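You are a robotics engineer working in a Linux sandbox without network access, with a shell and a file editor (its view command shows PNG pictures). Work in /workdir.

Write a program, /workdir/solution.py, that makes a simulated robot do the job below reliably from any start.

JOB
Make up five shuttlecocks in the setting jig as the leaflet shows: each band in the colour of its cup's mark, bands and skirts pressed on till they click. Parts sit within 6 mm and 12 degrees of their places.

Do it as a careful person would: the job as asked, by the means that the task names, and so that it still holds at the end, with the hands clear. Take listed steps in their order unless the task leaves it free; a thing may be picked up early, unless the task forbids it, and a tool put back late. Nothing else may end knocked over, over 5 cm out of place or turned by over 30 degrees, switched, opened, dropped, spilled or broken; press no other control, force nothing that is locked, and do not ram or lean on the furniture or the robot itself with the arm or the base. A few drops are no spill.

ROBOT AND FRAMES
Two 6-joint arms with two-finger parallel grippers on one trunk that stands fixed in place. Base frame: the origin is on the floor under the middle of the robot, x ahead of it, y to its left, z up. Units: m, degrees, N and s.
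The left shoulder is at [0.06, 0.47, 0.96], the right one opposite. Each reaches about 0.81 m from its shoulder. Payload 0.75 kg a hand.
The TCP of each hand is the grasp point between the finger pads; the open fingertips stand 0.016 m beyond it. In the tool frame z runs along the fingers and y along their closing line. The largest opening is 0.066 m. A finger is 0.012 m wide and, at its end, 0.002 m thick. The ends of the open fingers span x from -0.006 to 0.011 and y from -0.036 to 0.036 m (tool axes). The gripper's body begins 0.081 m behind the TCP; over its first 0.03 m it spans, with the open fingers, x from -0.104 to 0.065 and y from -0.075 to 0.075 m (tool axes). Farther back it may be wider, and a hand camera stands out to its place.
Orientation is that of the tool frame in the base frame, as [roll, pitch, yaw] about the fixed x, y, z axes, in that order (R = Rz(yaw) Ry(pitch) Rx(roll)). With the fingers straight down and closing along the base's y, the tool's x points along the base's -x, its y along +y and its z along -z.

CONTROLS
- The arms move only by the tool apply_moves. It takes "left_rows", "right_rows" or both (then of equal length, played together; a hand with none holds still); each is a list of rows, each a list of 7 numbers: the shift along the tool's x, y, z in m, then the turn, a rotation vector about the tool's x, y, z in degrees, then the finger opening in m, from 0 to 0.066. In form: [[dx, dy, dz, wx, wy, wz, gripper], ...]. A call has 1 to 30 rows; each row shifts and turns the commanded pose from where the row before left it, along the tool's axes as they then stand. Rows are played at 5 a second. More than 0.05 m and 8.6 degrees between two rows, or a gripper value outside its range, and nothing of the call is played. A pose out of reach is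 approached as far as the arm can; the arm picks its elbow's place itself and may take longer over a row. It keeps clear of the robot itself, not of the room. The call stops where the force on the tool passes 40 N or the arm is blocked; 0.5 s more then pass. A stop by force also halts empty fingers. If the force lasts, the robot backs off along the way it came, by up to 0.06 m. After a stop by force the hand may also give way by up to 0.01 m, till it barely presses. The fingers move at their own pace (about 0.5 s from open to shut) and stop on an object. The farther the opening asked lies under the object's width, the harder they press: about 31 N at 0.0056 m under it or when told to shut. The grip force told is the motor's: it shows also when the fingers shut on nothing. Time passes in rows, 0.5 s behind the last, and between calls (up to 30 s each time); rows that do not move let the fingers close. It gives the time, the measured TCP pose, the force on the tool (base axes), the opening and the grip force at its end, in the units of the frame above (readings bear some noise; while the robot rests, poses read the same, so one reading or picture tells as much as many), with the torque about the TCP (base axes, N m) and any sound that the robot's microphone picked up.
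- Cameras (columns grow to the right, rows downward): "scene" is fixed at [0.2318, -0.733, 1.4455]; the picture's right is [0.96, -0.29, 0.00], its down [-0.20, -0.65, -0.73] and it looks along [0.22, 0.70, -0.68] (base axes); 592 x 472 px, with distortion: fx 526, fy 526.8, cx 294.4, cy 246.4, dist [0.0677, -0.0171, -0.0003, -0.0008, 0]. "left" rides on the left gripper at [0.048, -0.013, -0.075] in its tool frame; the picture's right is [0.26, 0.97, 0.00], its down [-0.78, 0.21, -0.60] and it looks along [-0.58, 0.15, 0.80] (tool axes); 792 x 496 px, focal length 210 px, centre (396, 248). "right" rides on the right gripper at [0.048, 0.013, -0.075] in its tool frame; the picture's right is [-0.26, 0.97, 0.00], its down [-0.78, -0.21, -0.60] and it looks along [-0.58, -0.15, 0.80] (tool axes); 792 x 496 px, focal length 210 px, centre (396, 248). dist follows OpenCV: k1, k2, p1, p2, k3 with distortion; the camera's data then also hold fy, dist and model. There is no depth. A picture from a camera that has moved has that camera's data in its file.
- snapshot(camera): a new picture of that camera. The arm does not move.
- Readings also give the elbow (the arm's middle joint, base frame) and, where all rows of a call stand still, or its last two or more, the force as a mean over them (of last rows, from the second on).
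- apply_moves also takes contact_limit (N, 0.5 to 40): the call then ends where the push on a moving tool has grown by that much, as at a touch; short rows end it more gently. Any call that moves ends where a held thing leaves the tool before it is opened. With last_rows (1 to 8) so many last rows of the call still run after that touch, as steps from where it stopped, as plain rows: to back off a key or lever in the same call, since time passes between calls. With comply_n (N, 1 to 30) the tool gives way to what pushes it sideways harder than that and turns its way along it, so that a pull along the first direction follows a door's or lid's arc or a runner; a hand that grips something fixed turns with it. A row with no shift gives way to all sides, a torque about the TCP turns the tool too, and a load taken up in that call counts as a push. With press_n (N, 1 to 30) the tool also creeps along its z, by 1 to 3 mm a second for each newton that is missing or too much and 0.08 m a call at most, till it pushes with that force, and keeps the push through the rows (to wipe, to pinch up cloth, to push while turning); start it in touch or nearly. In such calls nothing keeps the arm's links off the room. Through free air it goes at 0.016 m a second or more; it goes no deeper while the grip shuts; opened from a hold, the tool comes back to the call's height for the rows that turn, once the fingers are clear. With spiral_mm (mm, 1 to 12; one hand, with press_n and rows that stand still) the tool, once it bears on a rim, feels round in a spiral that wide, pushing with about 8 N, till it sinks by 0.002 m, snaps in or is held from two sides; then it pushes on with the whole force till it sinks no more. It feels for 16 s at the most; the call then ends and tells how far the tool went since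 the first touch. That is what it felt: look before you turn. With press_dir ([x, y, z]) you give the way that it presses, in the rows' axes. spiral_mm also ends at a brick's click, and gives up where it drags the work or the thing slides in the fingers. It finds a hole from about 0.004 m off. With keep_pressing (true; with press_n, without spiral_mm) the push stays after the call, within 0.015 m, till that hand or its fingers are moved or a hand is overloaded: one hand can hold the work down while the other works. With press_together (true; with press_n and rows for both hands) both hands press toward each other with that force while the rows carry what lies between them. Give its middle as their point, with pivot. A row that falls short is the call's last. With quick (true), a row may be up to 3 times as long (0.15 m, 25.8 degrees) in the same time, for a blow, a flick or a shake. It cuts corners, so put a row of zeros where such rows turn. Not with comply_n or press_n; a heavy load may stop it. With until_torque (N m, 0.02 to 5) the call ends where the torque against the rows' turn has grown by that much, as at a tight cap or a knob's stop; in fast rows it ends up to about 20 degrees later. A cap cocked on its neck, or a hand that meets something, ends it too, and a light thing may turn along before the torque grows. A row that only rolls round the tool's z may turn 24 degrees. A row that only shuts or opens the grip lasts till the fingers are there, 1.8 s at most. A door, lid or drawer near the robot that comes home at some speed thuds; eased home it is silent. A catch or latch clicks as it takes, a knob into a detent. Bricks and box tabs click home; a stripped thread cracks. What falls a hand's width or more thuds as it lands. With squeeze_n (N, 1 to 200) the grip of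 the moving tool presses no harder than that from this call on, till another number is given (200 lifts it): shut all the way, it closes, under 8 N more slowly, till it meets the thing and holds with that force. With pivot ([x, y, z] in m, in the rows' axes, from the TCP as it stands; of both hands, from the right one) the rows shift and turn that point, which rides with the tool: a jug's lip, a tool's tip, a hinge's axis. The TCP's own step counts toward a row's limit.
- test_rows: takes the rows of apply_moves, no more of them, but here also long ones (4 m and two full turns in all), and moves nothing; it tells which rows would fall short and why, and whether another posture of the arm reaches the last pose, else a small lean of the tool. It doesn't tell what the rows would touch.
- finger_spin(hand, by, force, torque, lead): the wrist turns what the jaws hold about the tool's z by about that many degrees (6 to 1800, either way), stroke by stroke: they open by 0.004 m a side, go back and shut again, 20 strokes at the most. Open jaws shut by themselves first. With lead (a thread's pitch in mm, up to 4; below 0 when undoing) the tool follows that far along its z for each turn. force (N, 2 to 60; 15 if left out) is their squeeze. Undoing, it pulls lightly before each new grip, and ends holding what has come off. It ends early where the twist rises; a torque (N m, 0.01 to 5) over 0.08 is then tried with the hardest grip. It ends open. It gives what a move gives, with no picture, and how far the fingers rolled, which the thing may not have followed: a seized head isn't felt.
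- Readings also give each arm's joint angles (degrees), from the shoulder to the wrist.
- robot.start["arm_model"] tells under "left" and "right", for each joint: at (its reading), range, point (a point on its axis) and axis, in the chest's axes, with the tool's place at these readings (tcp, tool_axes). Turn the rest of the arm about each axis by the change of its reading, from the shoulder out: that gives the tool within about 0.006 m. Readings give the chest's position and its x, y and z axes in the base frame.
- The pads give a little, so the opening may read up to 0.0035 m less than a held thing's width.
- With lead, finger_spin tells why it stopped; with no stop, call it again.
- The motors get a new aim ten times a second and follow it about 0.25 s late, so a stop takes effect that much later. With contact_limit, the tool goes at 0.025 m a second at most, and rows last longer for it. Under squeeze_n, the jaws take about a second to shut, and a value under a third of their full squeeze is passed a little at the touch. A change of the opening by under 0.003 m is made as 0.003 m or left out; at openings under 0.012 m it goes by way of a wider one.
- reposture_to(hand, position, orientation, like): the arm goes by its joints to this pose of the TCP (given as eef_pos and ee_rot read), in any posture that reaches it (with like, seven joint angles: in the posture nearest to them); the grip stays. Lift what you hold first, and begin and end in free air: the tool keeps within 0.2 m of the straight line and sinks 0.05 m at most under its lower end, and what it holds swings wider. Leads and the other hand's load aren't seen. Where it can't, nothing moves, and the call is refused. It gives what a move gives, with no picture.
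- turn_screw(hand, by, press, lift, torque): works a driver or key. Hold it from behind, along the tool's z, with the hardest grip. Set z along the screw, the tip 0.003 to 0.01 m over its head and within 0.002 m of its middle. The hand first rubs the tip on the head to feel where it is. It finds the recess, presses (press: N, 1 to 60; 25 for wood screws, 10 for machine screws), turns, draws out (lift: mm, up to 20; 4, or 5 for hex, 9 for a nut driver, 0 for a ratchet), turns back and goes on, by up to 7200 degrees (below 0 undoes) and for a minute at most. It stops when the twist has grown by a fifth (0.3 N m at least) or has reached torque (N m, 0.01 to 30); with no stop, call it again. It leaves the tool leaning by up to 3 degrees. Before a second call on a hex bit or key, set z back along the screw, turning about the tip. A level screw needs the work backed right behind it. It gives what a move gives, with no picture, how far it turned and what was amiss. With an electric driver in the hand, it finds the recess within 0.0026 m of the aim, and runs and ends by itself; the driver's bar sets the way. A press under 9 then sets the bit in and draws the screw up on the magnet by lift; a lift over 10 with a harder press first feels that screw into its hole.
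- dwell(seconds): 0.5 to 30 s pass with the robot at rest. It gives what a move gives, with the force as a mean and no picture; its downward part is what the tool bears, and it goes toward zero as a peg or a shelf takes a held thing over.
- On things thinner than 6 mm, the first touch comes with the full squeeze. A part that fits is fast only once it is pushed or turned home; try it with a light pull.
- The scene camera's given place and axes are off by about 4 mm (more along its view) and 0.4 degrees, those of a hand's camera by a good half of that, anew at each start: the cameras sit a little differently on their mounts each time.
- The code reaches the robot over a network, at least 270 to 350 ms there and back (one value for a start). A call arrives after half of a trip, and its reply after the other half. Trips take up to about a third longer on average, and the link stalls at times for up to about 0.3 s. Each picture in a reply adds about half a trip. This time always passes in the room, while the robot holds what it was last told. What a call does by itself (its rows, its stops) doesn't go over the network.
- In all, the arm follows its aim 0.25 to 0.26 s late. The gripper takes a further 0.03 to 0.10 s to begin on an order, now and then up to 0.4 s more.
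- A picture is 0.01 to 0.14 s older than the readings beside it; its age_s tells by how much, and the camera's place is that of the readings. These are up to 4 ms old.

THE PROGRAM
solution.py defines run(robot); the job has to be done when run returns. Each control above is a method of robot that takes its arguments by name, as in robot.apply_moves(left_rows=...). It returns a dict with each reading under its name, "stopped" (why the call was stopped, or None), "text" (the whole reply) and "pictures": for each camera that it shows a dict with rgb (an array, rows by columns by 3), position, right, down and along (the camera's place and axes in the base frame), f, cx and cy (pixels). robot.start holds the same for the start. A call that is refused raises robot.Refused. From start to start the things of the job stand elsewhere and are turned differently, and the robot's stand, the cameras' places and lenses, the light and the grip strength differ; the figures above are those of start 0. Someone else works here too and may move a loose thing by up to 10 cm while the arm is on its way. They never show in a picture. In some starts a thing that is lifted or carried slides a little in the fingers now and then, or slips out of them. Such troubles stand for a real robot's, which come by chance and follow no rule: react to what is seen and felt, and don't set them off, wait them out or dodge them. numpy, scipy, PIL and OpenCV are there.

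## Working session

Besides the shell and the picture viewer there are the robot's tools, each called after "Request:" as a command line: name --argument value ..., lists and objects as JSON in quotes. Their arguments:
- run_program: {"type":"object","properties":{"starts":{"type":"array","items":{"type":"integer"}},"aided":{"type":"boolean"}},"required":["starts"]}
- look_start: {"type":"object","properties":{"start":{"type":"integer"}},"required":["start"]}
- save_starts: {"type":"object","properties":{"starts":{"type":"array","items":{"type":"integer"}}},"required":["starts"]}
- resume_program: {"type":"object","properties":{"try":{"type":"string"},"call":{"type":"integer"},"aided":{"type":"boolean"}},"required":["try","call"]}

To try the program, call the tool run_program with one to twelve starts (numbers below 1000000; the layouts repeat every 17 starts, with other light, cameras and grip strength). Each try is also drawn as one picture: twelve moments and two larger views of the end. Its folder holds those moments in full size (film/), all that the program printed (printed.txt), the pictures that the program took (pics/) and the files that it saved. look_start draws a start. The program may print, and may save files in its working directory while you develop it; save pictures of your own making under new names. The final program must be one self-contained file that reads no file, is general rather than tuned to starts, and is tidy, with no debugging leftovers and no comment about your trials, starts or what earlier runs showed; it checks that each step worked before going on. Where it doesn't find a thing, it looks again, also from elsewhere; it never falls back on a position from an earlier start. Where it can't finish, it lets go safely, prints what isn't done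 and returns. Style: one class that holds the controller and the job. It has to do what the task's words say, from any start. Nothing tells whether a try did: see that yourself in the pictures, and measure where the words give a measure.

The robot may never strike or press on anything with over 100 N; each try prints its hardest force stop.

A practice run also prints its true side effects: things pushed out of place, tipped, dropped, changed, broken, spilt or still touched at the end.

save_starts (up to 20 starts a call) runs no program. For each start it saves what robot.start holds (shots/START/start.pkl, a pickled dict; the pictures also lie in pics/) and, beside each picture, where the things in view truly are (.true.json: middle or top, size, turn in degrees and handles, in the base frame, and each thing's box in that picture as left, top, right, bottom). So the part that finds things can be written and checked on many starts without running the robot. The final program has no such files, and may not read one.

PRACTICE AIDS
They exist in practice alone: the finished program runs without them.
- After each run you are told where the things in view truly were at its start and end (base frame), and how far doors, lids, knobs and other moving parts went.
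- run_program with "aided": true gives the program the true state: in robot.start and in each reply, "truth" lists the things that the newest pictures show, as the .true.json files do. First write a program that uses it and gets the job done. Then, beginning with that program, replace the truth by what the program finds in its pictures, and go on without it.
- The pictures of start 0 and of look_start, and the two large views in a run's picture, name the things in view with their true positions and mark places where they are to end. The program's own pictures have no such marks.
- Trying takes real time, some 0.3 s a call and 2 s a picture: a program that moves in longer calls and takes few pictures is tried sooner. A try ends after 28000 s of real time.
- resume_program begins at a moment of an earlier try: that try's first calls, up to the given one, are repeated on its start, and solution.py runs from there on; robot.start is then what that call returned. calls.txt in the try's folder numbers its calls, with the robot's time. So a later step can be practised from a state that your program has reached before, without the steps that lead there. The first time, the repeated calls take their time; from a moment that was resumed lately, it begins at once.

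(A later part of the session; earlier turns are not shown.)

View /workdir/pics/a.png

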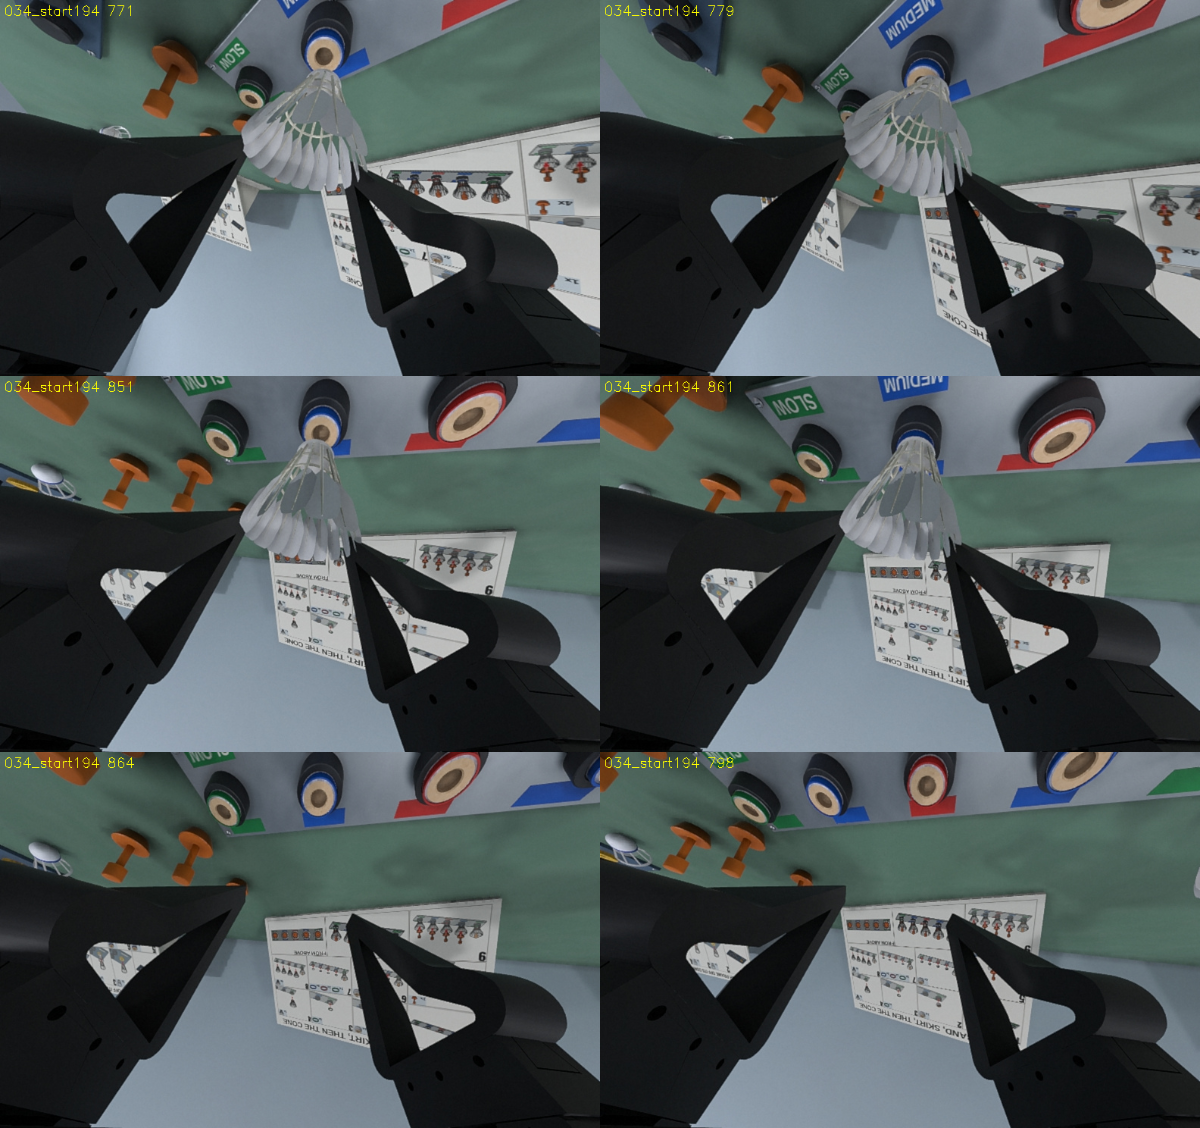

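```bash
cd /workdir/dev && cat j5.py && cat lib.py && cat x_base.py
```

```text
import re,glob,sys,numpy as np
rows=[]
for f in sorted(glob.glob('/workdir/runs/0[234]*/log.txt')):
    run=f.split('/')[3]
    if run[:3]<(sys.argv[1:] or ['021'])[0] or run[:3] in('022','023','025','026','027','028','030'): continue
    cur=None
    for l in open(f):
        l=re.sub(r'\s+',' ',l).replace('[ ','[').replace(' ]',']')
        m=re.match(r'\[(\d+)\] (.*)',l)
        if not m: continue
        n,t=m.groups()
        if t.startswith('PICK ') and 'FAILED' not in t: arm,kind=t.split()[1:3]; g=int(re.search(r'grasp (-?\d+)',t).group(1)); tilt=int(re.search(r'\]/(\d+)',t).group(1))
        elif t.startswith('PUT') and ' q ' in t: cur=dict(kind=kind,g=g,e=float(re.search(r' q \[(.*?)\]',t).group(1).split()[2]),cup=t.split()[1],n=0,go=[],click=False,tilt=tilt,jump=0)
        elif cur is None: continue
        elif t.startswith('go '): cur['go'].append(float(re.search(r'err \[(.*?)\]',t).group(1).split()[2]))
        elif t.startswith('push'): cur['jump']=max(cur['jump'],abs(float(re.search(r'err \[(.*?)\]',t).group(1).split()[2])))
        elif t.startswith('PRESS'): cur['n']+=1; cur['click']='True' in t
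        elif t.startswith('PUT'):
            if cur['n'] and cur['tilt']==0: rows.append(dict(cur,ok='ok' in t))
            cur=None
def show(r): return '%3d retry %2d fail %d go>5 %2d jump>5 %2d'%(len(r),sum(x['n']>1 for x in r),sum(not x['ok'] for x in r),sum(max(map(abs,x['go'][:2]))>5 for x in r),sum(x['jump']>5 for x in r))+(' noclick %d'%sum(not x['click'] and x['cup']!='None' for x in r) if r[0]['kind']=='band' else '')
for kind in 'cork band skirt cone'.split():
    R=[x for x in rows if x['kind']==kind]
    for (lo,hi),(a,b) in zip(((20,34),(34,40),(40,48),(48,60),(60,150)),((0,9),(9,16),(16,22),(22,28),(28,60))):
        r=[x for x in R if lo<=x['e']<hi];s=[x for x in R if a<=x['g']<b]
        print(kind,'e<%d'%hi,show(r) if r else '','| g<%d'%b,show(s) if s else '')
import pickle,glob,time,sys,json,os
_src=''.join(open(f).read() for f in sorted(glob.glob('/workdir/src/[a-y]_*.py')));open('/tmp/all.py','w').write(_src);exec(compile(_src,'/tmp/all.py','exec'))
sys.path.insert(0,'/workdir/dev'); from mont import mont
from PIL import Image
np.set_printoptions(suppress=True,linewidth=250,precision=2)
def looks(run): return [dict(l,run=run) for l in pickle.load(open(f'/workdir/runs/{run}/log.pkl','rb')) if l.get('kind') in ('look','scene')]
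import functools
@functools.lru_cache(None)
def picmap(run):
    ns=[int(x.split()[0]) for x in open(f'/workdir/runs/{run}/calls.txt') if 'snapshot' in x]
    fs=sorted((f for f in glob.glob(f'/workdir/runs/{run}/pics/*.png') if not os.path.basename(f).startswith('000')),key=lambda f:int(os.path.basename(f).split('_')[0]))
    return dict(zip(ns,fs))
def raw(l):
    f=glob.glob(f"/workdir/runs/{l['run']}/p{l['n']:04d}.*") or [picmap(l['run'])[l['n']]]
    return np.array(Image.open(f[0]).convert('RGB'))
def getview(l):
    rgb=raw(l)
    v=develop(dict(l.get('pic') or dict(f=209.6,cx=396,cy=248),rgb=rgb),(lambda t:(complex(*t[:2]),t[2]) if t and len(t)==3 else t)(l.get('table'))); v.pose=l['pose']; v.raw=rgb; v.n=l['n']
    if l['kind']=='scene':
        m=fit([(v,np.eye(4))],spread([4,4,7],[.5*DEG]*3),station_outline(v.pose)); v.pose=v.pose@inverse(nudge(m.step)); v.raw=v.rgb.astype(np.uint8); return v
    T=v.pose@inverse(l['camera'])
    return covered(v,[apply(T,h) for h in hand_hulls(l['width'])])
def side_view(v,xy,zr=(-5,35),hw=22,res=.1):
    "resample on the vertical plane through xy facing the camera"
    e=v.pose[:3,3];d=unit(np.r_[xy-e[:2],0]);t=np.cross(d,UP)
    Z,U=np.mgrid[zr[1]:zr[0]:-res,-hw:hw:res]
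    P=np.r_[xy,0]+U[...,None]*t+Z[...,None]*UP
    uv=project(v,apply(inverse(v.pose),P)).astype(np.float32)
    return cv2.remap(v.raw,uv,None,cv2.INTER_CUBIC)
def gaze(v,p,half=25,size=380,gamma=.7):
    "virtual camera looking at p; returns image and projector"
    e=v.pose[:3,3];z=unit(p-e);x=unit(np.cross(z,UP));y=np.cross(z,x);k=size/2/half*length(p-e)
    B,A=np.mgrid[:size,:size]-(size-1)/2
    P=e+100*(z+A[...,None]/k*x+B[...,None]/k*y)
    im=cv2.remap(v.raw,project(v,apply(inverse(v.pose),P)).astype(np.float32),None,cv2.INTER_CUBIC)
    im=(255*(im/255)**gamma).astype(np.uint8)
    def pr(Q):
        Q=Q-e; return np.stack([Q@x/(Q@z),Q@y/(Q@z)],-1)*k+(size-1)/2
    return im,pr
def ring(r,z,n=48): a=np.arange(n)*2*np.pi/n; return np.c_[r*np.cos(a),r*np.sin(a),np.full(n,z)]
def dots(im,uv,c=(255,0,0),r=1):
    for u in uv: cv2.circle(im,tuple(int(round(x*8)) for x in np.clip(u,-5000,5000)),int(r*8),c,-1,cv2.LINE_AA,3)

def overlay(v,T,kind,colour=None,size=260,text=''):
    im,pr=gaze(v,apply(T,(0,0,KINDS[kind].height/2)),22 if kind in('cork','band') else 50,size)
    e=part_outline(kind,colour)(v,inverse(v.pose)@T)
    if len(e.pixels)>4:
        off,found=find_edges(v,e,2);P=apply(T,e.points);good=found&(abs(off)<1.5*e.sigma)
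        dots(im,pr(P[good]),(255,255,0),.8);dots(im,pr(P[~good]),(255,0,255),.8)
    cv2.putText(im,text,(3,13),0,.42,(255,255,0)); return im
ORG={0:(385,0),11:(385,0),3:(435,50),7:(435,50),13:(435,50),16:(435,50),6:(335,-100)}
def origin(n): return np.array([*ORG.get(n%17,(335,-50)),740.])
def scene(n):
    p=pickle.load(open(f'/workdir/shots/{n}/start.pkl','rb'))['pictures']['scene'];v=develop(p)
    v.pose=pose(np.array(p['position'])*1000-origin(n),np.array([p[a] for a in('right','down','along')]).T);v.raw=v.rgb.astype(np.uint8);return v

def fake_job():
    j=ShuttleJob.__new__(ShuttleJob); j.ground=station_heights(); j.parts=[]; j.marks=[]; j.leaflet=None; return j
def truth_parts(truth,n):
    return [(t['name'],np.array(t['centre'])*1000-origin(n),t.get('tilt',0)) for t in truth or [] if any(k in t['name'] for k in KINDS) and 'centre' in t and 'tray' not in t['name']]
def start_of(run): return int(run.split('start')[1])

def centre(p): return apply(p.pose,KINDS[p.kind].height/2*UP)
def surveyed(run):
    L=looks(run); return L[[l['kind'] for l in L].index('look'):]

def job_at(run,n):
    "the job as it stood at the first look from call n on"
    L=looks(run);l=next(l for l in L if l['n']>=n and l['kind']=='look');j=fake_job();j.failures=[];j.station=l['station'];j.marks=['green','blue','red','blue','green']
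    j.arms=[SimpleNamespace(name=k,errors=[x for x in L if x.get('hand')==k and x['n']<=l['n']][-1]['errors']) for k in SHOULDER]
    j.find_surroundings([getview(x) for x in surveyed(run) if x['n']<=34]);j.parts=[SimpleNamespace(**p) for p in l['parts']];return j
def brief(T): return '%s/%.0f'%(T[:3,3].round(1),tilt_of(T)/DEG)

def job_log(run,n):
    "the job as it stood at the first look from call n on, without pictures"
    L=looks(run);l=next(l for l in L if l['n']>=n and l['kind']=='look');j=fake_job();j.failures=[];j.station=l['station'];j.marks=['green','blue','red','blue','green']
    j.arms=[SimpleNamespace(name=k,load=None,errors=[x for x in L if x.get('hand')==k and x['n']<=l['n']][-1]['errors']) for k in SHOULDER]
    x,y,_=np.moveaxis(apply(inverse(l['leaflet']),GROUND),-1,0);j.leaflet=l['leaflet']
    j.ground=np.maximum(station_heights(),np.clip(1.74*(x+8),0,262)*(abs(y)<222)*(x<220)).astype(np.float32)
    j.parts=[SimpleNamespace(**p) for p in l['parts']];return j


import pickle, time, traceback, resource
from PIL import Image
np.set_printoptions(suppress=True, linewidth=250, precision=1)
class Spy:
    def __init__(s, robot):
        s.r = robot; s.start = robot.start; s.Refused = robot.Refused; s.n = 0; s.truth = robot.start.get('truth'); s.pic = None
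    def __getattr__(s, k):
        f = getattr(s.r, k)
        def g(**kw):
            s.n += 1
            r = f(**kw)
            if r.get('truth'): s.truth = r['truth']
            if k == 'snapshot':
                s.pic = {a: b for a, b in r['pictures'][kw['camera']].items() if a != 'rgb'}
                Image.fromarray(np.uint8(r['pictures'][kw['camera']]['rgb'])).save('p%04d.jpg' % s.n, quality=96, subsampling=0)
            return r
        return g
LAST = [None]; FITS = []; _fit = fit
def fit(*a):
    LAST[0] = _fit(*a); FITS.append(LAST[0]); return LAST[0]
def brief(T): return '%s/%.0f' % (T[:3, 3], tilt_of(T) / DEG)
class X(ShuttleJob):
    def __init__(s, robot):
        s.log = []; s.txt = open('log.txt', 'w'); s.tag = ''; s.t0 = time.time()
        super().__init__(Spy(robot))
    def say(s, *a):
        print('[%d]' % s.robot.n, *a, file=s.txt, flush=True)
    def note(s, reply):
        s.reply = reply
        ex = [l[:200] for l in reply['text'].split('\n') if l and not l.startswith(('left_', 'right_', 'clock', 'chest', 'left joints allow', 'right joints allow', 'stops so far'))]
        if s.robot.n and (ex or reply['stopped']): s.say('TEXT', reply['stopped'] and 'STOP', ex)
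        return super().note(reply)
    def force(s, arm): return np.array(s.reply[arm.name + '_wrist_force']) @ about_z(arm.joints[0])
    def follow(s, arm, legs, pace):
        r = super().follow(arm, legs, pace); Z = about_z(arm.joints[0])
        s.say('go', arm.name[0], 'at', s.tool(arm)[:3, 3], 'err', between(s.tool(arm, legs[-1][-1]), s.tool(arm))[:3] @ Z, 'top %.0f' % s.tool(arm, np.concatenate(legs))[:, 2, 3].max(), 'w %.1f' % arm.width)
        return r
    def grip(s, arm, opening, **kw):
        r = super().grip(arm, opening, **kw)
        s.say('grip', arm.name[0], '%.0f' % opening, 'w %.1f' % arm.width, s.reply[arm.name + '_grasp_force'], 'at', s.tool(arm)[:3, 3])
        return r
    def scene(s):
        v = super().scene(); s.log.append(dict(kind='scene', n=s.robot.n, pic=s.robot.pic, pose=v.pose, truth=s.robot.truth, tag=s.tag)); return v
    def look(s, arm):
        T0 = s.tool(arm)
        v = super().look(arm); m = LAST[0]; e = between(T0, s.tool(arm)); Z = about_z(arm.joints[0]); v.n = s.robot.n
        s.say('look', arm.name[0], s.tag, 'innov', e[:3] @ Z, e[3:] @ Z / DEG, m.hits, '%.2f' % m.quality)
        s.log.append(dict(kind='look', hand=arm.name, tag=s.tag, n=s.robot.n, pic=s.robot.pic, q=arm.joints, pose=v.pose, camera=arm.camera, T0=T0, hits=m.hits, quality=m.quality, width=arm.width, truth=s.robot.truth, station=s.station, errors=arm.errors, table=v.table,
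                          held=arm.held if arm.load else None, load=arm.load and dict(vars(arm.load)), parts=[dict(vars(p)) for p in s.parts], leaflet=s.leaflet))
        return v
    def push_step(s, arm, goal, push=0.):
        s.most = max(getattr(s, 'most', 0), push); r = super().push_step(arm, goal, push); Z = about_z(arm.joints[0])
        s.say('push', '%.0f' % push, 'z %.1f' % s.tool(arm)[2, 3], 'err', between(goal, s.tool(arm))[:3] @ Z, 'F', s.force(arm).round(), 'w %.1f' % arm.width)
        return r
    def true_of(s, part):
        if not hasattr(s, 'org'): s.org = np.r_[np.round((s.station[:2, 3] - (35, 0)) / 50) * 50 + (35, 0), 740]
        c = apply(part.pose, KINDS[part.kind].height / 2 * UP)
        T = [(np.array(t['centre']) * 1000 - s.org - c, t.get('tilt', 0)) for t in s.robot.truth or [] if part.kind in t['name'] and 'centre' in t]
        if not T: return ''
        d, t = min(T, key=lambda x: length(x[0])); return 'true %s/%d' % (d, t) if length(d) < 40 else ''
    def survey(s, views):
        s.tag = 'survey'; s.say('SURVEY'); s.quiet = True
        super().survey(views); s.quiet = False
        s.say('STOCK', 'missing', list(s.missing().elements()), [(p.kind, brief(p.pose), s.true_of(p)) for p in s.loose() if not any(np.allclose(p.pose, q) for q in seats_for(p.kind))])
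    def refine(s, views, part, *a):
        b = part.pose; m = super().refine(views, part, *a)
        if not s.quiet and m.shown: s.say('refine', part.kind, brief(b), 'step', m.step[:3], m.step[3:5] / DEG, 'q %.2f/%d' % (m.quality, m.shown), s.true_of(part))
        return m
    def pick(s, arm, part, grasp, tool):
        s.tag = part.kind + ' pick'; s.say('PICK', arm.name, part.kind, part.colour or '', brief(part.pose), 'grasp %.0f' % (180 - tilt_of(grasp.held) / DEG), 'q', (s.joints_for(arm, tool) / DEG).round())
        r = super().pick(arm, part, grasp, tool)
        if not r: s.say('PICK FAILED')
        return r
    def check_load(s, arm):
        h = arm.held; del FITS[:]; r = super().check_load(arm); m = FITS[-1] if FITS[-1].hits > 1.3 * FITS[-2].hits else FITS[-2]
        before = s.true_of(SimpleNamespace(kind=arm.load.kind, pose=s.tool(arm) @ h))
        s.say('LOAD', apply(nudge(m.step), arm.grasp.height * UP) - arm.grasp.height * UP, m.step[3:5] / DEG, 'q %.2f' % m.quality, 'w %.1f' % arm.width, before, '' if arm.held is h else 'SLID ' + s.true_of(SimpleNamespace(kind=arm.load.kind, pose=s.tool(arm) @ arm.held)))
        return r
    def inspect(s, views):
        q = s.quiet; s.quiet = False; r = super().inspect(views); s.quiet = q
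        if not r: s.say('NOTE inspection failed')
        return r
    def press_home(s, part, cup):
        s.tag = 'press'; r = super().press_home(part, cup); arm = [a for a in s.arms if not a.parked]
        if arm: s.robot.snapshot(camera=arm[0].name); s.say('HOME', arm[0].name[0].upper() + '%.0f' % (180 - tilt_of(s.tool(arm[0])) / DEG), 'ok' if r else 'FAILED', s.true_of(SimpleNamespace(kind=part.kind, pose=in_jig(part.kind, cup))))
        return r
    def press(s, arm, goal, *a):
        s.most = 0; n = s.robot.n; r = super().press(arm, goal, *a); s.say('PRESS' if arm.load else 'PRESS TIPS', s.robot.n - n, 'calls', 'above %.1f' % r, 'push', s.most, 'click', s.clicked, 'w %.1f' % arm.width); return r
    def put(s, arm, place, cup=None):
        part = arm.load; s.tag = part.kind + ' put'; s.say('PUT', cup, brief(place), 'q', (s.joints_for(arm, place @ inverse(arm.held)) / DEG).round())
        r = super().put(arm, place, cup); s.say('PUT', 'ok' if r else 'FAILED', s.true_of(SimpleNamespace(kind=part.kind, pose=place)) if part.kind != 'band' else ''); return r
    def main(s):
        try: s.go()
        except Exception as e: print(repr(e)); s.say(traceback.format_exc())
        pickle.dump(s.log, open('log.pkl', 'wb')); print('calls', s.robot.n, 'clock', s.reply['clock'], 'cpu %.0f real %.0f' % (time.process_time(), time.time() - s.t0), 'MB', resource.getrusage(0).ru_maxrss // 1000)
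```

```bash
cd /workdir && cat src/c_vision.py
```

```text
# ---------------------------------------------------------------- pictures

def hues(rgb):
    red, green, blue = cv2.split(np.log(rgb + np.float32(4)))
    return green - red + 1j * (blue - green)


def resembles(name, hue):
    centre, stray = HUES[name]
    return np.clip(2 - 2 / stray * abs(hue - centre), 0, 1)


def tinged(name, hue, behind):
    """How surely a hue is that of a thin line of colour which has blurred with what lies behind it."""
    toward = HUES[name][0] - behind
    green, blue = np.exp(toward.real), np.exp(toward.real + toward.imag)
    mixed = (hue - behind) * np.maximum(np.maximum(green, blue), 1) / (green - 1 + 1j * (blue - green) + 1e-6)
    return np.clip(10 * (mixed.real - 2 * abs(mixed.imag)) - 1, 0, 1)


def develop(picture, table=None):
    """Turns a picture into a pinhole view with soft colour layers; table is the table's hue and light, if known."""
    focal = np.array([picture['f'], picture.get('fy', picture['f'])])
    centre = np.array([picture['cx'], picture['cy']]) - .5
    rgb = np.asarray(picture['rgb'], np.float32)
    if 'dist' in picture:
        lens = np.array([[focal[0], 0, centre[0]], [0, focal[1], centre[1]], [0, 0, 1]])
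        rgb = cv2.undistort(rgb, lens, np.array(picture['dist'], float))
    rgb = cv2.GaussianBlur(rgb, (0, 0), .8)
    hue = hues(rgb)
    bare = (hue.real - hue.imag > .25) & (hue.real > 0) & (hue.imag < .1) & (rgb[..., 1] > 45)
    if table:
        bare &= abs(hue - table[0]) < .15
    if bare.sum() > 3000:
        real, imaginary, green = (float(np.median(channel[bare][::7])) for channel in (hue.real, hue.imag, rgb[..., 1]))
        table = complex(real, imaginary), green
    table = table or (.29 - .24j, 120.)
    hue, behind = hue - table[0], hues(cv2.medianBlur(np.uint8(rgb + .5), 9)) - table[0]
    light = np.maximum(np.maximum(rgb[..., 0], rgb[..., 1]), rgb[..., 2]) / table[1]
    lit, dim = (np.clip((light - least) / .15, 0, 1) for least in (.25, .1))
    maps = {name: resembles(name, hue) * (dim if name in COLOURS else lit) for name in HUES}
    maps.update({name: np.maximum(maps[name], tinged(name, hue, behind) * lit) for name in COLOURS})
    maps['mark'] = np.maximum(np.maximum(maps['red'], maps['green']), maps['blue'])
    warm_glare = (rgb[..., 0] > 238) & (rgb[..., 2] < rgb[..., 1] - 12)
    maps['tan'] = np.maximum(maps['tan'], warm_glare & (maps['orange'] < .5))
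    maps['cork'] = np.minimum(maps['pale'] + maps['tan'] + (rgb.min(2) > 225), 1)
    maps['white'] = (maps['cork'] - maps['tan']) * np.clip((light - .7) / .25, 0, 1)
    maps['dark'] = np.clip((.65 - light) / .15, 0, 1)
    maps['thread'] = np.minimum(light / 2, 1)
    return SimpleNamespace(rgb=rgb, layers=np.array([np.uint8(255 * maps[name]) for name in LAYERS]), table=table,
                           focal=focal, centre=centre, clear=np.pad(np.ones(np.subtract(light.shape, 2), np.uint8), 1))


def project(view, points):
    """The pixels of points that are given in the camera's frame."""
    return points[..., :2] / np.maximum(points[..., 2:], 1.) * view.focal + view.centre


def fill_hull(mask, pixels, value=1):
    corners = cv2.convexHull(np.round(np.clip(pixels, -9000, 9000) * 8).astype(np.int32))
    cv2.fillConvexPoly(mask, corners, value, cv2.LINE_8, 3)


def covered(view, clouds):
    """A view in which nothing is looked for within the hulls of these sets of points."""
    mask = np.zeros_like(view.clear)
    for points in clouds:
        points = apply(inverse(view.pose), points)
        if points[:, 2].max() > 5:
            fill_hull(mask, project(view, points[points[:, 2] > 5]))
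    return SimpleNamespace(**{**vars(view), 'clear': view.clear & ~cv2.dilate(mask, np.ones((5, 5), np.uint8))})


def cells(view, pixels):
    return tuple(np.clip(pixels[..., 1 - axis] + .5, 0, view.clear.shape[axis] - 1).astype(int) for axis in (0, 1))


def visible(view, pixels):
    return view.clear[cells(view, pixels)]


def share(view, pixels, layers):
    """How far the pixels belong to the given layers; zero outside the picture and where it is covered."""
    row, column = cells(view, pixels)
    return abs((layers >= len(LAYERS)) - view.layers[layers % len(LAYERS), row, column] / 255) * view.clear[row, column]


def pixels_of(view, points):
    """The pixels of points that are given in the station's frame."""
    return project(view, apply(inverse(view.pose), points))


def sample(image, pixels):
    return cv2.remap(image, pixels.astype(np.float32), None, cv2.INTER_LINEAR, borderMode=cv2.BORDER_REPLICATE)


def pixel_motion(view, frame, points):
    """The pixels of points that ride on a frame, and how they move when that frame is nudged."""
    seen = apply(frame, points)
    depth = np.maximum(seen[:, 2], 1.)[:, None, None]
    shift = (frame[:2, :3] - seen[:, :2, None] / depth * frame[2, :3]) * view.focal[:, None] / depth
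    return project(view, seen), np.concatenate([shift, np.cross(points[:, None], shift)], 2)


def edge_set(view, frame, points, along, inside, outside, depth=50., slop=.1, shaded=0):
    """Describes the edge points that lie in the picture; seen along an edge, its inside is to the right.

    depth tells how far the inside colour goes on and slop how well the edge is known, both in mm. shaded is 1
    where shadows may fall outside the edge, and -1 where they may lie inside it.
    """
    pixels, motion = pixel_motion(view, frame, points)
    distance = apply(frame, points)[:, 2]
    keep = (distance > 20) & (abs(pixels - view.centre) < view.centre + 20).all(1)
    normal = unit(np.einsum('nij,nj->ni', motion[:, :, :3], along)[:, ::-1] * (1, -1))
    scale = view.focal[0] / np.maximum(distance, 1)
    fields = dict(inside=inside, outside=outside, depth=depth * scale, sigma=np.hypot(.6, slop * scale), shaded=shaded)
    return SimpleNamespace(points=points[keep], pixels=pixels[keep], motion=motion[keep], normal=normal[keep],
                           **{name: np.broadcast_to(value, keep.shape)[keep] for name, value in fields.items()})


def margins(edges, most=2.5):
    """How far to both sides of the edges their colours are judged."""
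    rings = np.isin(edges.outside, [layer(colour) for colour in COLOURS])
    return np.where(rings, edges.depth + 1.5, np.clip(edges.depth, 1.5, most))[:, None] * edges.normal


def agreement(view, pixels, out, inside, outside):
    """How well the colours either side of the pixels suit an edge.

    A cork also stands out by being brighter, and a band is a line of colour. A thread is brighter than both its
    sides, or darker where they glare.
    """
    inner, outer = share(view, pixels - out, inside), share(view, pixels + out, outside)
    lines, bright = inside == outside, np.isin(inside, [layer('cork'), layer('tan')])
    if not (lines | bright).any():
        return inner * outer
    within, upon, without = (share(view, pixels + side * out, layer('thread')) for side in (-1, 0, 1))
    glare = np.minimum(within, without)
    thread = np.clip(12 * np.maximum(upon - np.maximum(within, without), (glare > .7) * (glare - upon)), 0, 1)
    band = share(view, pixels, inside) * (1 - outer) * (1 - inner / 2)
    cork = inner * np.maximum(outer, np.clip(9.3 - 10 * without / (within + 1e-3), 0, 1))
    suits = np.select([inside == layer('thread'), lines, bright], [thread, band, cork], inner * outer)
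    return suits * (within * without > 0)


def find_edges(view, edges, reach):
    """How many pixels outward each edge truly lies, and whether it was found."""
    rings = (edges.inside == edges.outside) & (edges.inside != layer('thread'))
    reach += int(edges.depth[rings].max(initial=0))
    steps = np.arange(-reach - 4, reach + 4.1, .5)
    line = edges.pixels[:, None] + steps[:, None] * edges.normal[:, None]
    aside = edges.normal[:, None, ::-1] * (1., -1.)
    each, index = np.arange(len(line)), np.arange(8, len(steps) - 8)
    match = agreement(view, line[:, index], margins(edges)[:, None], edges.inside[:, None], edges.outside[:, None])
    nearest = index[(match - .01 * abs(steps[index])).argmax(1)]
    match = match * (abs(index - nearest[:, None]) < 10)
    at = np.clip(np.round(match @ index / np.maximum(match.sum(1), 1e-6)).astype(int), index[0], index[-1])
    found = match[each, at - index[0]] > .4
    if rings.all():
        near = abs(steps - steps[at, None]) <= edges.depth[:, None] + 2
        colour = sample(view.layers[edges.inside[0]], line) * near
        return colour @ steps / (colour.sum(1) + 1e-6), found & (visible(view, line) >= near).all(1)
    colours = sample(view.rgb, line) + sample(view.rgb, line + aside) + sample(view.rgb, line - aside)
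    within, without = colours[each, at - 5], colours[each, at + 5]
    shadow = unit(np.where(edges.shaded[:, None] > 0, without, within)) * abs(edges.shaded[:, None])
    contrast = without - within
    contrast = contrast - shadow * (contrast * shadow).sum(1, keepdims=True)
    level = np.einsum('nsc,nc->ns', colours, contrast)
    slope = np.pad(level[:, 4:] - level[:, :-4], ((0, 0), (2, 2)))
    threads, level = edges.inside == layer('thread'), colours.sum(2)
    slope[threads, 3:-3] = abs(2 * level[:, 3:-3] - level[:, 6:] - level[:, :-6])[threads]
    at = np.where(abs(np.arange(len(steps)) - at[:, None]) <= 4, slope, -np.inf).argmax(1)
    before, peak, after = slope[each, at - 1], slope[each, at], slope[each, at + 1]
    found &= (peak >= before) & (peak >= after) & (edges.depth > 3)
    return steps[at] + np.clip(.25 * (before - after) / np.minimum(before - 2 * peak + after, -1e-6), -.5, .5), found


def rough_fit(sights, doubt, outline):
    """Searches the likely nudges of a frame for the one that puts the right colours on both sides of its edges."""
    random = np.random.default_rng(0)
    step, scatter, weight = np.zeros(6), doubt, inverse(doubt)
    for count, margin in ((2500, 10), (800, 7), (600, 5), (500, 4), (500, 3)):
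        sets = [outline(view, frame @ nudge(step)) for view, frame in sights]
        motion = np.concatenate([edges.motion for edges in sets] or [[]])
        if not len(motion) or np.percentile(np.einsum('nij,jk,nik->n', motion, doubt, motion), 80) ** .5 < .6 * margin:
            continue
        some = slice(None, None, 1 + len(motion) // 350)
        tries = random.standard_normal((count, 6)) @ np.linalg.cholesky(scatter).T
        tries[0] = 0
        score = -.5 * ((tries + step) @ weight * (tries + step)).sum(1)
        for (view, _), edges in zip(sights, sets):
            pixels = edges.pixels[some] + np.tensordot(tries, edges.motion[some], (1, 2))
            out = margins(edges, margin)[some]
            score += agreement(view, pixels, out, edges.inside[some], edges.outside[some]).sum(1)
        best = tries[np.argsort(-score)[:25]]
        step, scatter = step + best[0], (best - best[0]).T @ (best - best[0]) / len(best) + .003 * doubt
    return step


def fit(sights, doubt, outline):
    """Finds the nudge that lays an outline onto pictures, and the doubt that is left about it.

    Each sight is a view together with the pose that the outline's frame is believed to have in its camera. Of the
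    outline's points that the views ought to have shown, hits were found; quality is their share.
    """
    step, weight = rough_fit(sights, doubt, outline), inverse(doubt)
    for reach in (5, 3, 2, 2):
        table = []
        for view, frame in sights:
            edges = outline(view, frame @ nudge(step))
            if len(edges.pixels) >= 5:
                offset, found = find_edges(view, edges, reach)
                rows = np.c_[np.einsum('ni,nij->nj', edges.normal, edges.motion), offset] / edges.sigma[:, None]
                expected = np.maximum(found | (edges.depth > 3), .3 * (edges.inside == edges.outside))
                table.append(np.c_[rows, found, visible(view, edges.pixels) * expected])
        if not table:
            return SimpleNamespace(step=np.zeros(6), doubt=doubt, hits=0, shown=0, quality=0.)
        table, change = np.concatenate(table), np.zeros(6)
        rows, (offset, found, shown) = table[:, :6], table[:, 6:].T
        for width in (reach, reach, 1.5, 1., .8, .8):
            trust = found / (1 + ((offset - rows @ change) / width) ** 2)
            known = rows.T @ (rows * trust[:, None]) + weight
            change = np.linalg.solve(known, rows.T @ (trust * offset) - weight @ step)
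        step = step + change
    hits, shown = int(found @ (abs(offset - rows @ change) < 1.5)), shown.sum()
    return SimpleNamespace(step=step, doubt=inverse(known), hits=hits, shown=int(shown), quality=hits / (shown + 5))


def likeness(views, outline, places):
    """For poses that lie close together: how much of the outline is borne out."""
    borne, shown = np.zeros((2, len(places)))
    for view in views:
        frames = inverse(view.pose) @ places
        edges = outline(view, frames[len(frames) // 2])
        pixels, out = project(view, apply(frames, edges.points)), margins(edges, 7)
        borne += agreement(view, pixels, out, edges.inside, edges.outside).sum(1)
        shown += (visible(view, pixels + out) & visible(view, pixels - out)).sum(1)
    return borne / (.6 * shown + .4 * shown.max() + 10)


def filling(views, kind, colour, places):
    """By how much the views speak for a part's colours being all over it at each pose, from -1 to 1.

    Pale pixels speak for nothing where the station is pale anyway. A cork shows its colours only on their own sides.
    """
    votes, count = np.zeros(len(places)), 1e-6
    for name, profile in KINDS[kind].fills.items():
        points = circles(profile, 32 if kind == 'band' else 14)
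        outward = unit(points * UP if name == 'tan' else (points - KINDS[kind].bulk * UP) * (1, 1, .7))
        for view in views:
            pixels = project(view, apply(inverse(view.pose) @ places, points))
            sight = view.pose[:3, 3] - places[0, :3, 3]
            facing = (outward @ (unit(sight) @ places[0, :3, :3]) > .15) | (kind != 'cork')
            weight = view.focal[0] / length(sight) * facing
            vote = 2 * share(view, pixels, layer(name or colour)) - visible(view, pixels)
            if name in ('white', 'pale'):
                vote = np.minimum(vote, view.plain[cells(view, pixels)])
            votes, count = votes + vote @ weight, count + weight.sum()
    return votes / count


def station_outline(tool):
    """The station's edges as they ride on a frame whose pose in the station is believed to be tool."""
    def outline(view, frame):
        eye = tool @ inverse(frame)
        ends = [project(view, apply(inverse(eye), STATION_EDGES[:, :3] + STATION_EDGES[:, [5, 4, 4]] * (way, -way, 0)))
                for way in (1, -1)]
        table = STATION_EDGES[np.arange(len(STATION_EDGES)) * .618034 % 1 < length(ends[0] - ends[1]) / 5]
        facing = ((eye[:2, 3] - table[:, :2]) * table[:, 4:6]).sum(1) > 0
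        side = facing & (table[:, 2] != table[:, 3])
        points = np.c_[table[:, :2], np.where(facing, table[:, 3], table[:, 2])]
        out = np.c_[table[:, 4:6], np.zeros(len(table))]
        slant = length(np.cross(unit(eye[:3, 3] - points), out))
        return edge_set(view, frame, apply(inverse(tool), points), np.cross(out, UP) @ tool[:3, :3],
                        *table[:, 7:].T.astype(int), table[:, 6] * slant, np.where(side, 1., .3), np.where(side, -1, 1))
    return outline


def finger_outline(opening):
    """The fingers' edges as they ride on the tool."""
    points, along = [], []
    for side in (1, -1):
        for start, end, count in FINGER_EDGES:
            points += list((np.linspace(start, end, count) + (0, opening / 2, 0)) * (1, side, 1))
            along += count * [np.subtract(start, end) * (1, side, 1) * side]
    points, along = np.array(points), np.array(along)
    return lambda view, frame: edge_set(view, frame, points, along, layer('dark'), layer('not dark'))


def part_outline(kind, colour=None, floor=-1.):
    """The edges and lines that a part shows above a height, as they ride on its own frame."""
    model = KINDS[kind]
    pieces = [(circles(profile), depth) for depth, profile in model.pieces]

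    def outline(view, frame):
        hulls, rows, eye = [], [], inverse(frame)[:3, 3]
        for points, depth in pieces:
            pixels = project(view, apply(frame, points))
            order = cv2.convexHull(pixels.astype(np.float32), returnPoints=False)[:, 0]
            order = np.r_[order, order[0]]
            hulls.append((points[order], pixels[order], depth))
        for points, pixels, depth in hulls:
            walked = np.r_[0, np.cumsum(length(np.diff(pixels, axis=0)) + 1e-6)]
            stops = np.linspace(0, walked[-1], int(np.clip(walked[-1] / 2.5, 4, 120)), endpoint=False)
            spots = np.transpose([np.interp(stops, walked, column) for column in points.T])
            keep, seen = spots[:, 2] > floor, project(view, apply(frame, spots))
            for _, corners, _ in hulls:
                if corners is not pixels:
                    normals = unit(np.diff(corners, axis=0)[:, ::-1] * (1, -1))
                    keep &= (seen @ normals.T - (corners[1:] * normals).sum(1)).max(1) > 3
            along = np.diff(points, axis=0)[np.searchsorted(walked, stops, 'right') - 1]
            look = layer(model.colour), layer('not ' + model.colour), depth, model.slop, 0
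            rows.append(np.c_[spots, along, np.tile(look, (len(spots), 1))][keep])
        for radius, height, inside, outside, *look in model.rings:
            sight = eye - height * UP
            if inside == 'tan' and unit(sight)[2] < .25 or inside == 'thread' and length(sight) > view.focal[0]:
                continue
            spots = circles([(radius, height)], int(np.clip(3.5 * abs(radius) * view.focal[0] / length(sight), 4, 72)))
            if inside == 'thread':
                below, above = (length((spots + (eye - spots) * (level - height) / max(sight[2], 1))[:, :2]) < within
                                for within, level in VANES)
                spots = spots[below == above]
            look = layer(inside or colour), layer(outside or colour), *look
            rows.append(np.c_[spots, np.sign(radius) * np.cross(spots, UP), np.tile(look, (len(spots), 1))])
        rows = np.concatenate(rows)
        return edge_set(view, frame, rows[:, :3], rows[:, 3:6], *rows[:, 6:8].T.astype(int), *rows[:, 8:].T)
    return outline
```

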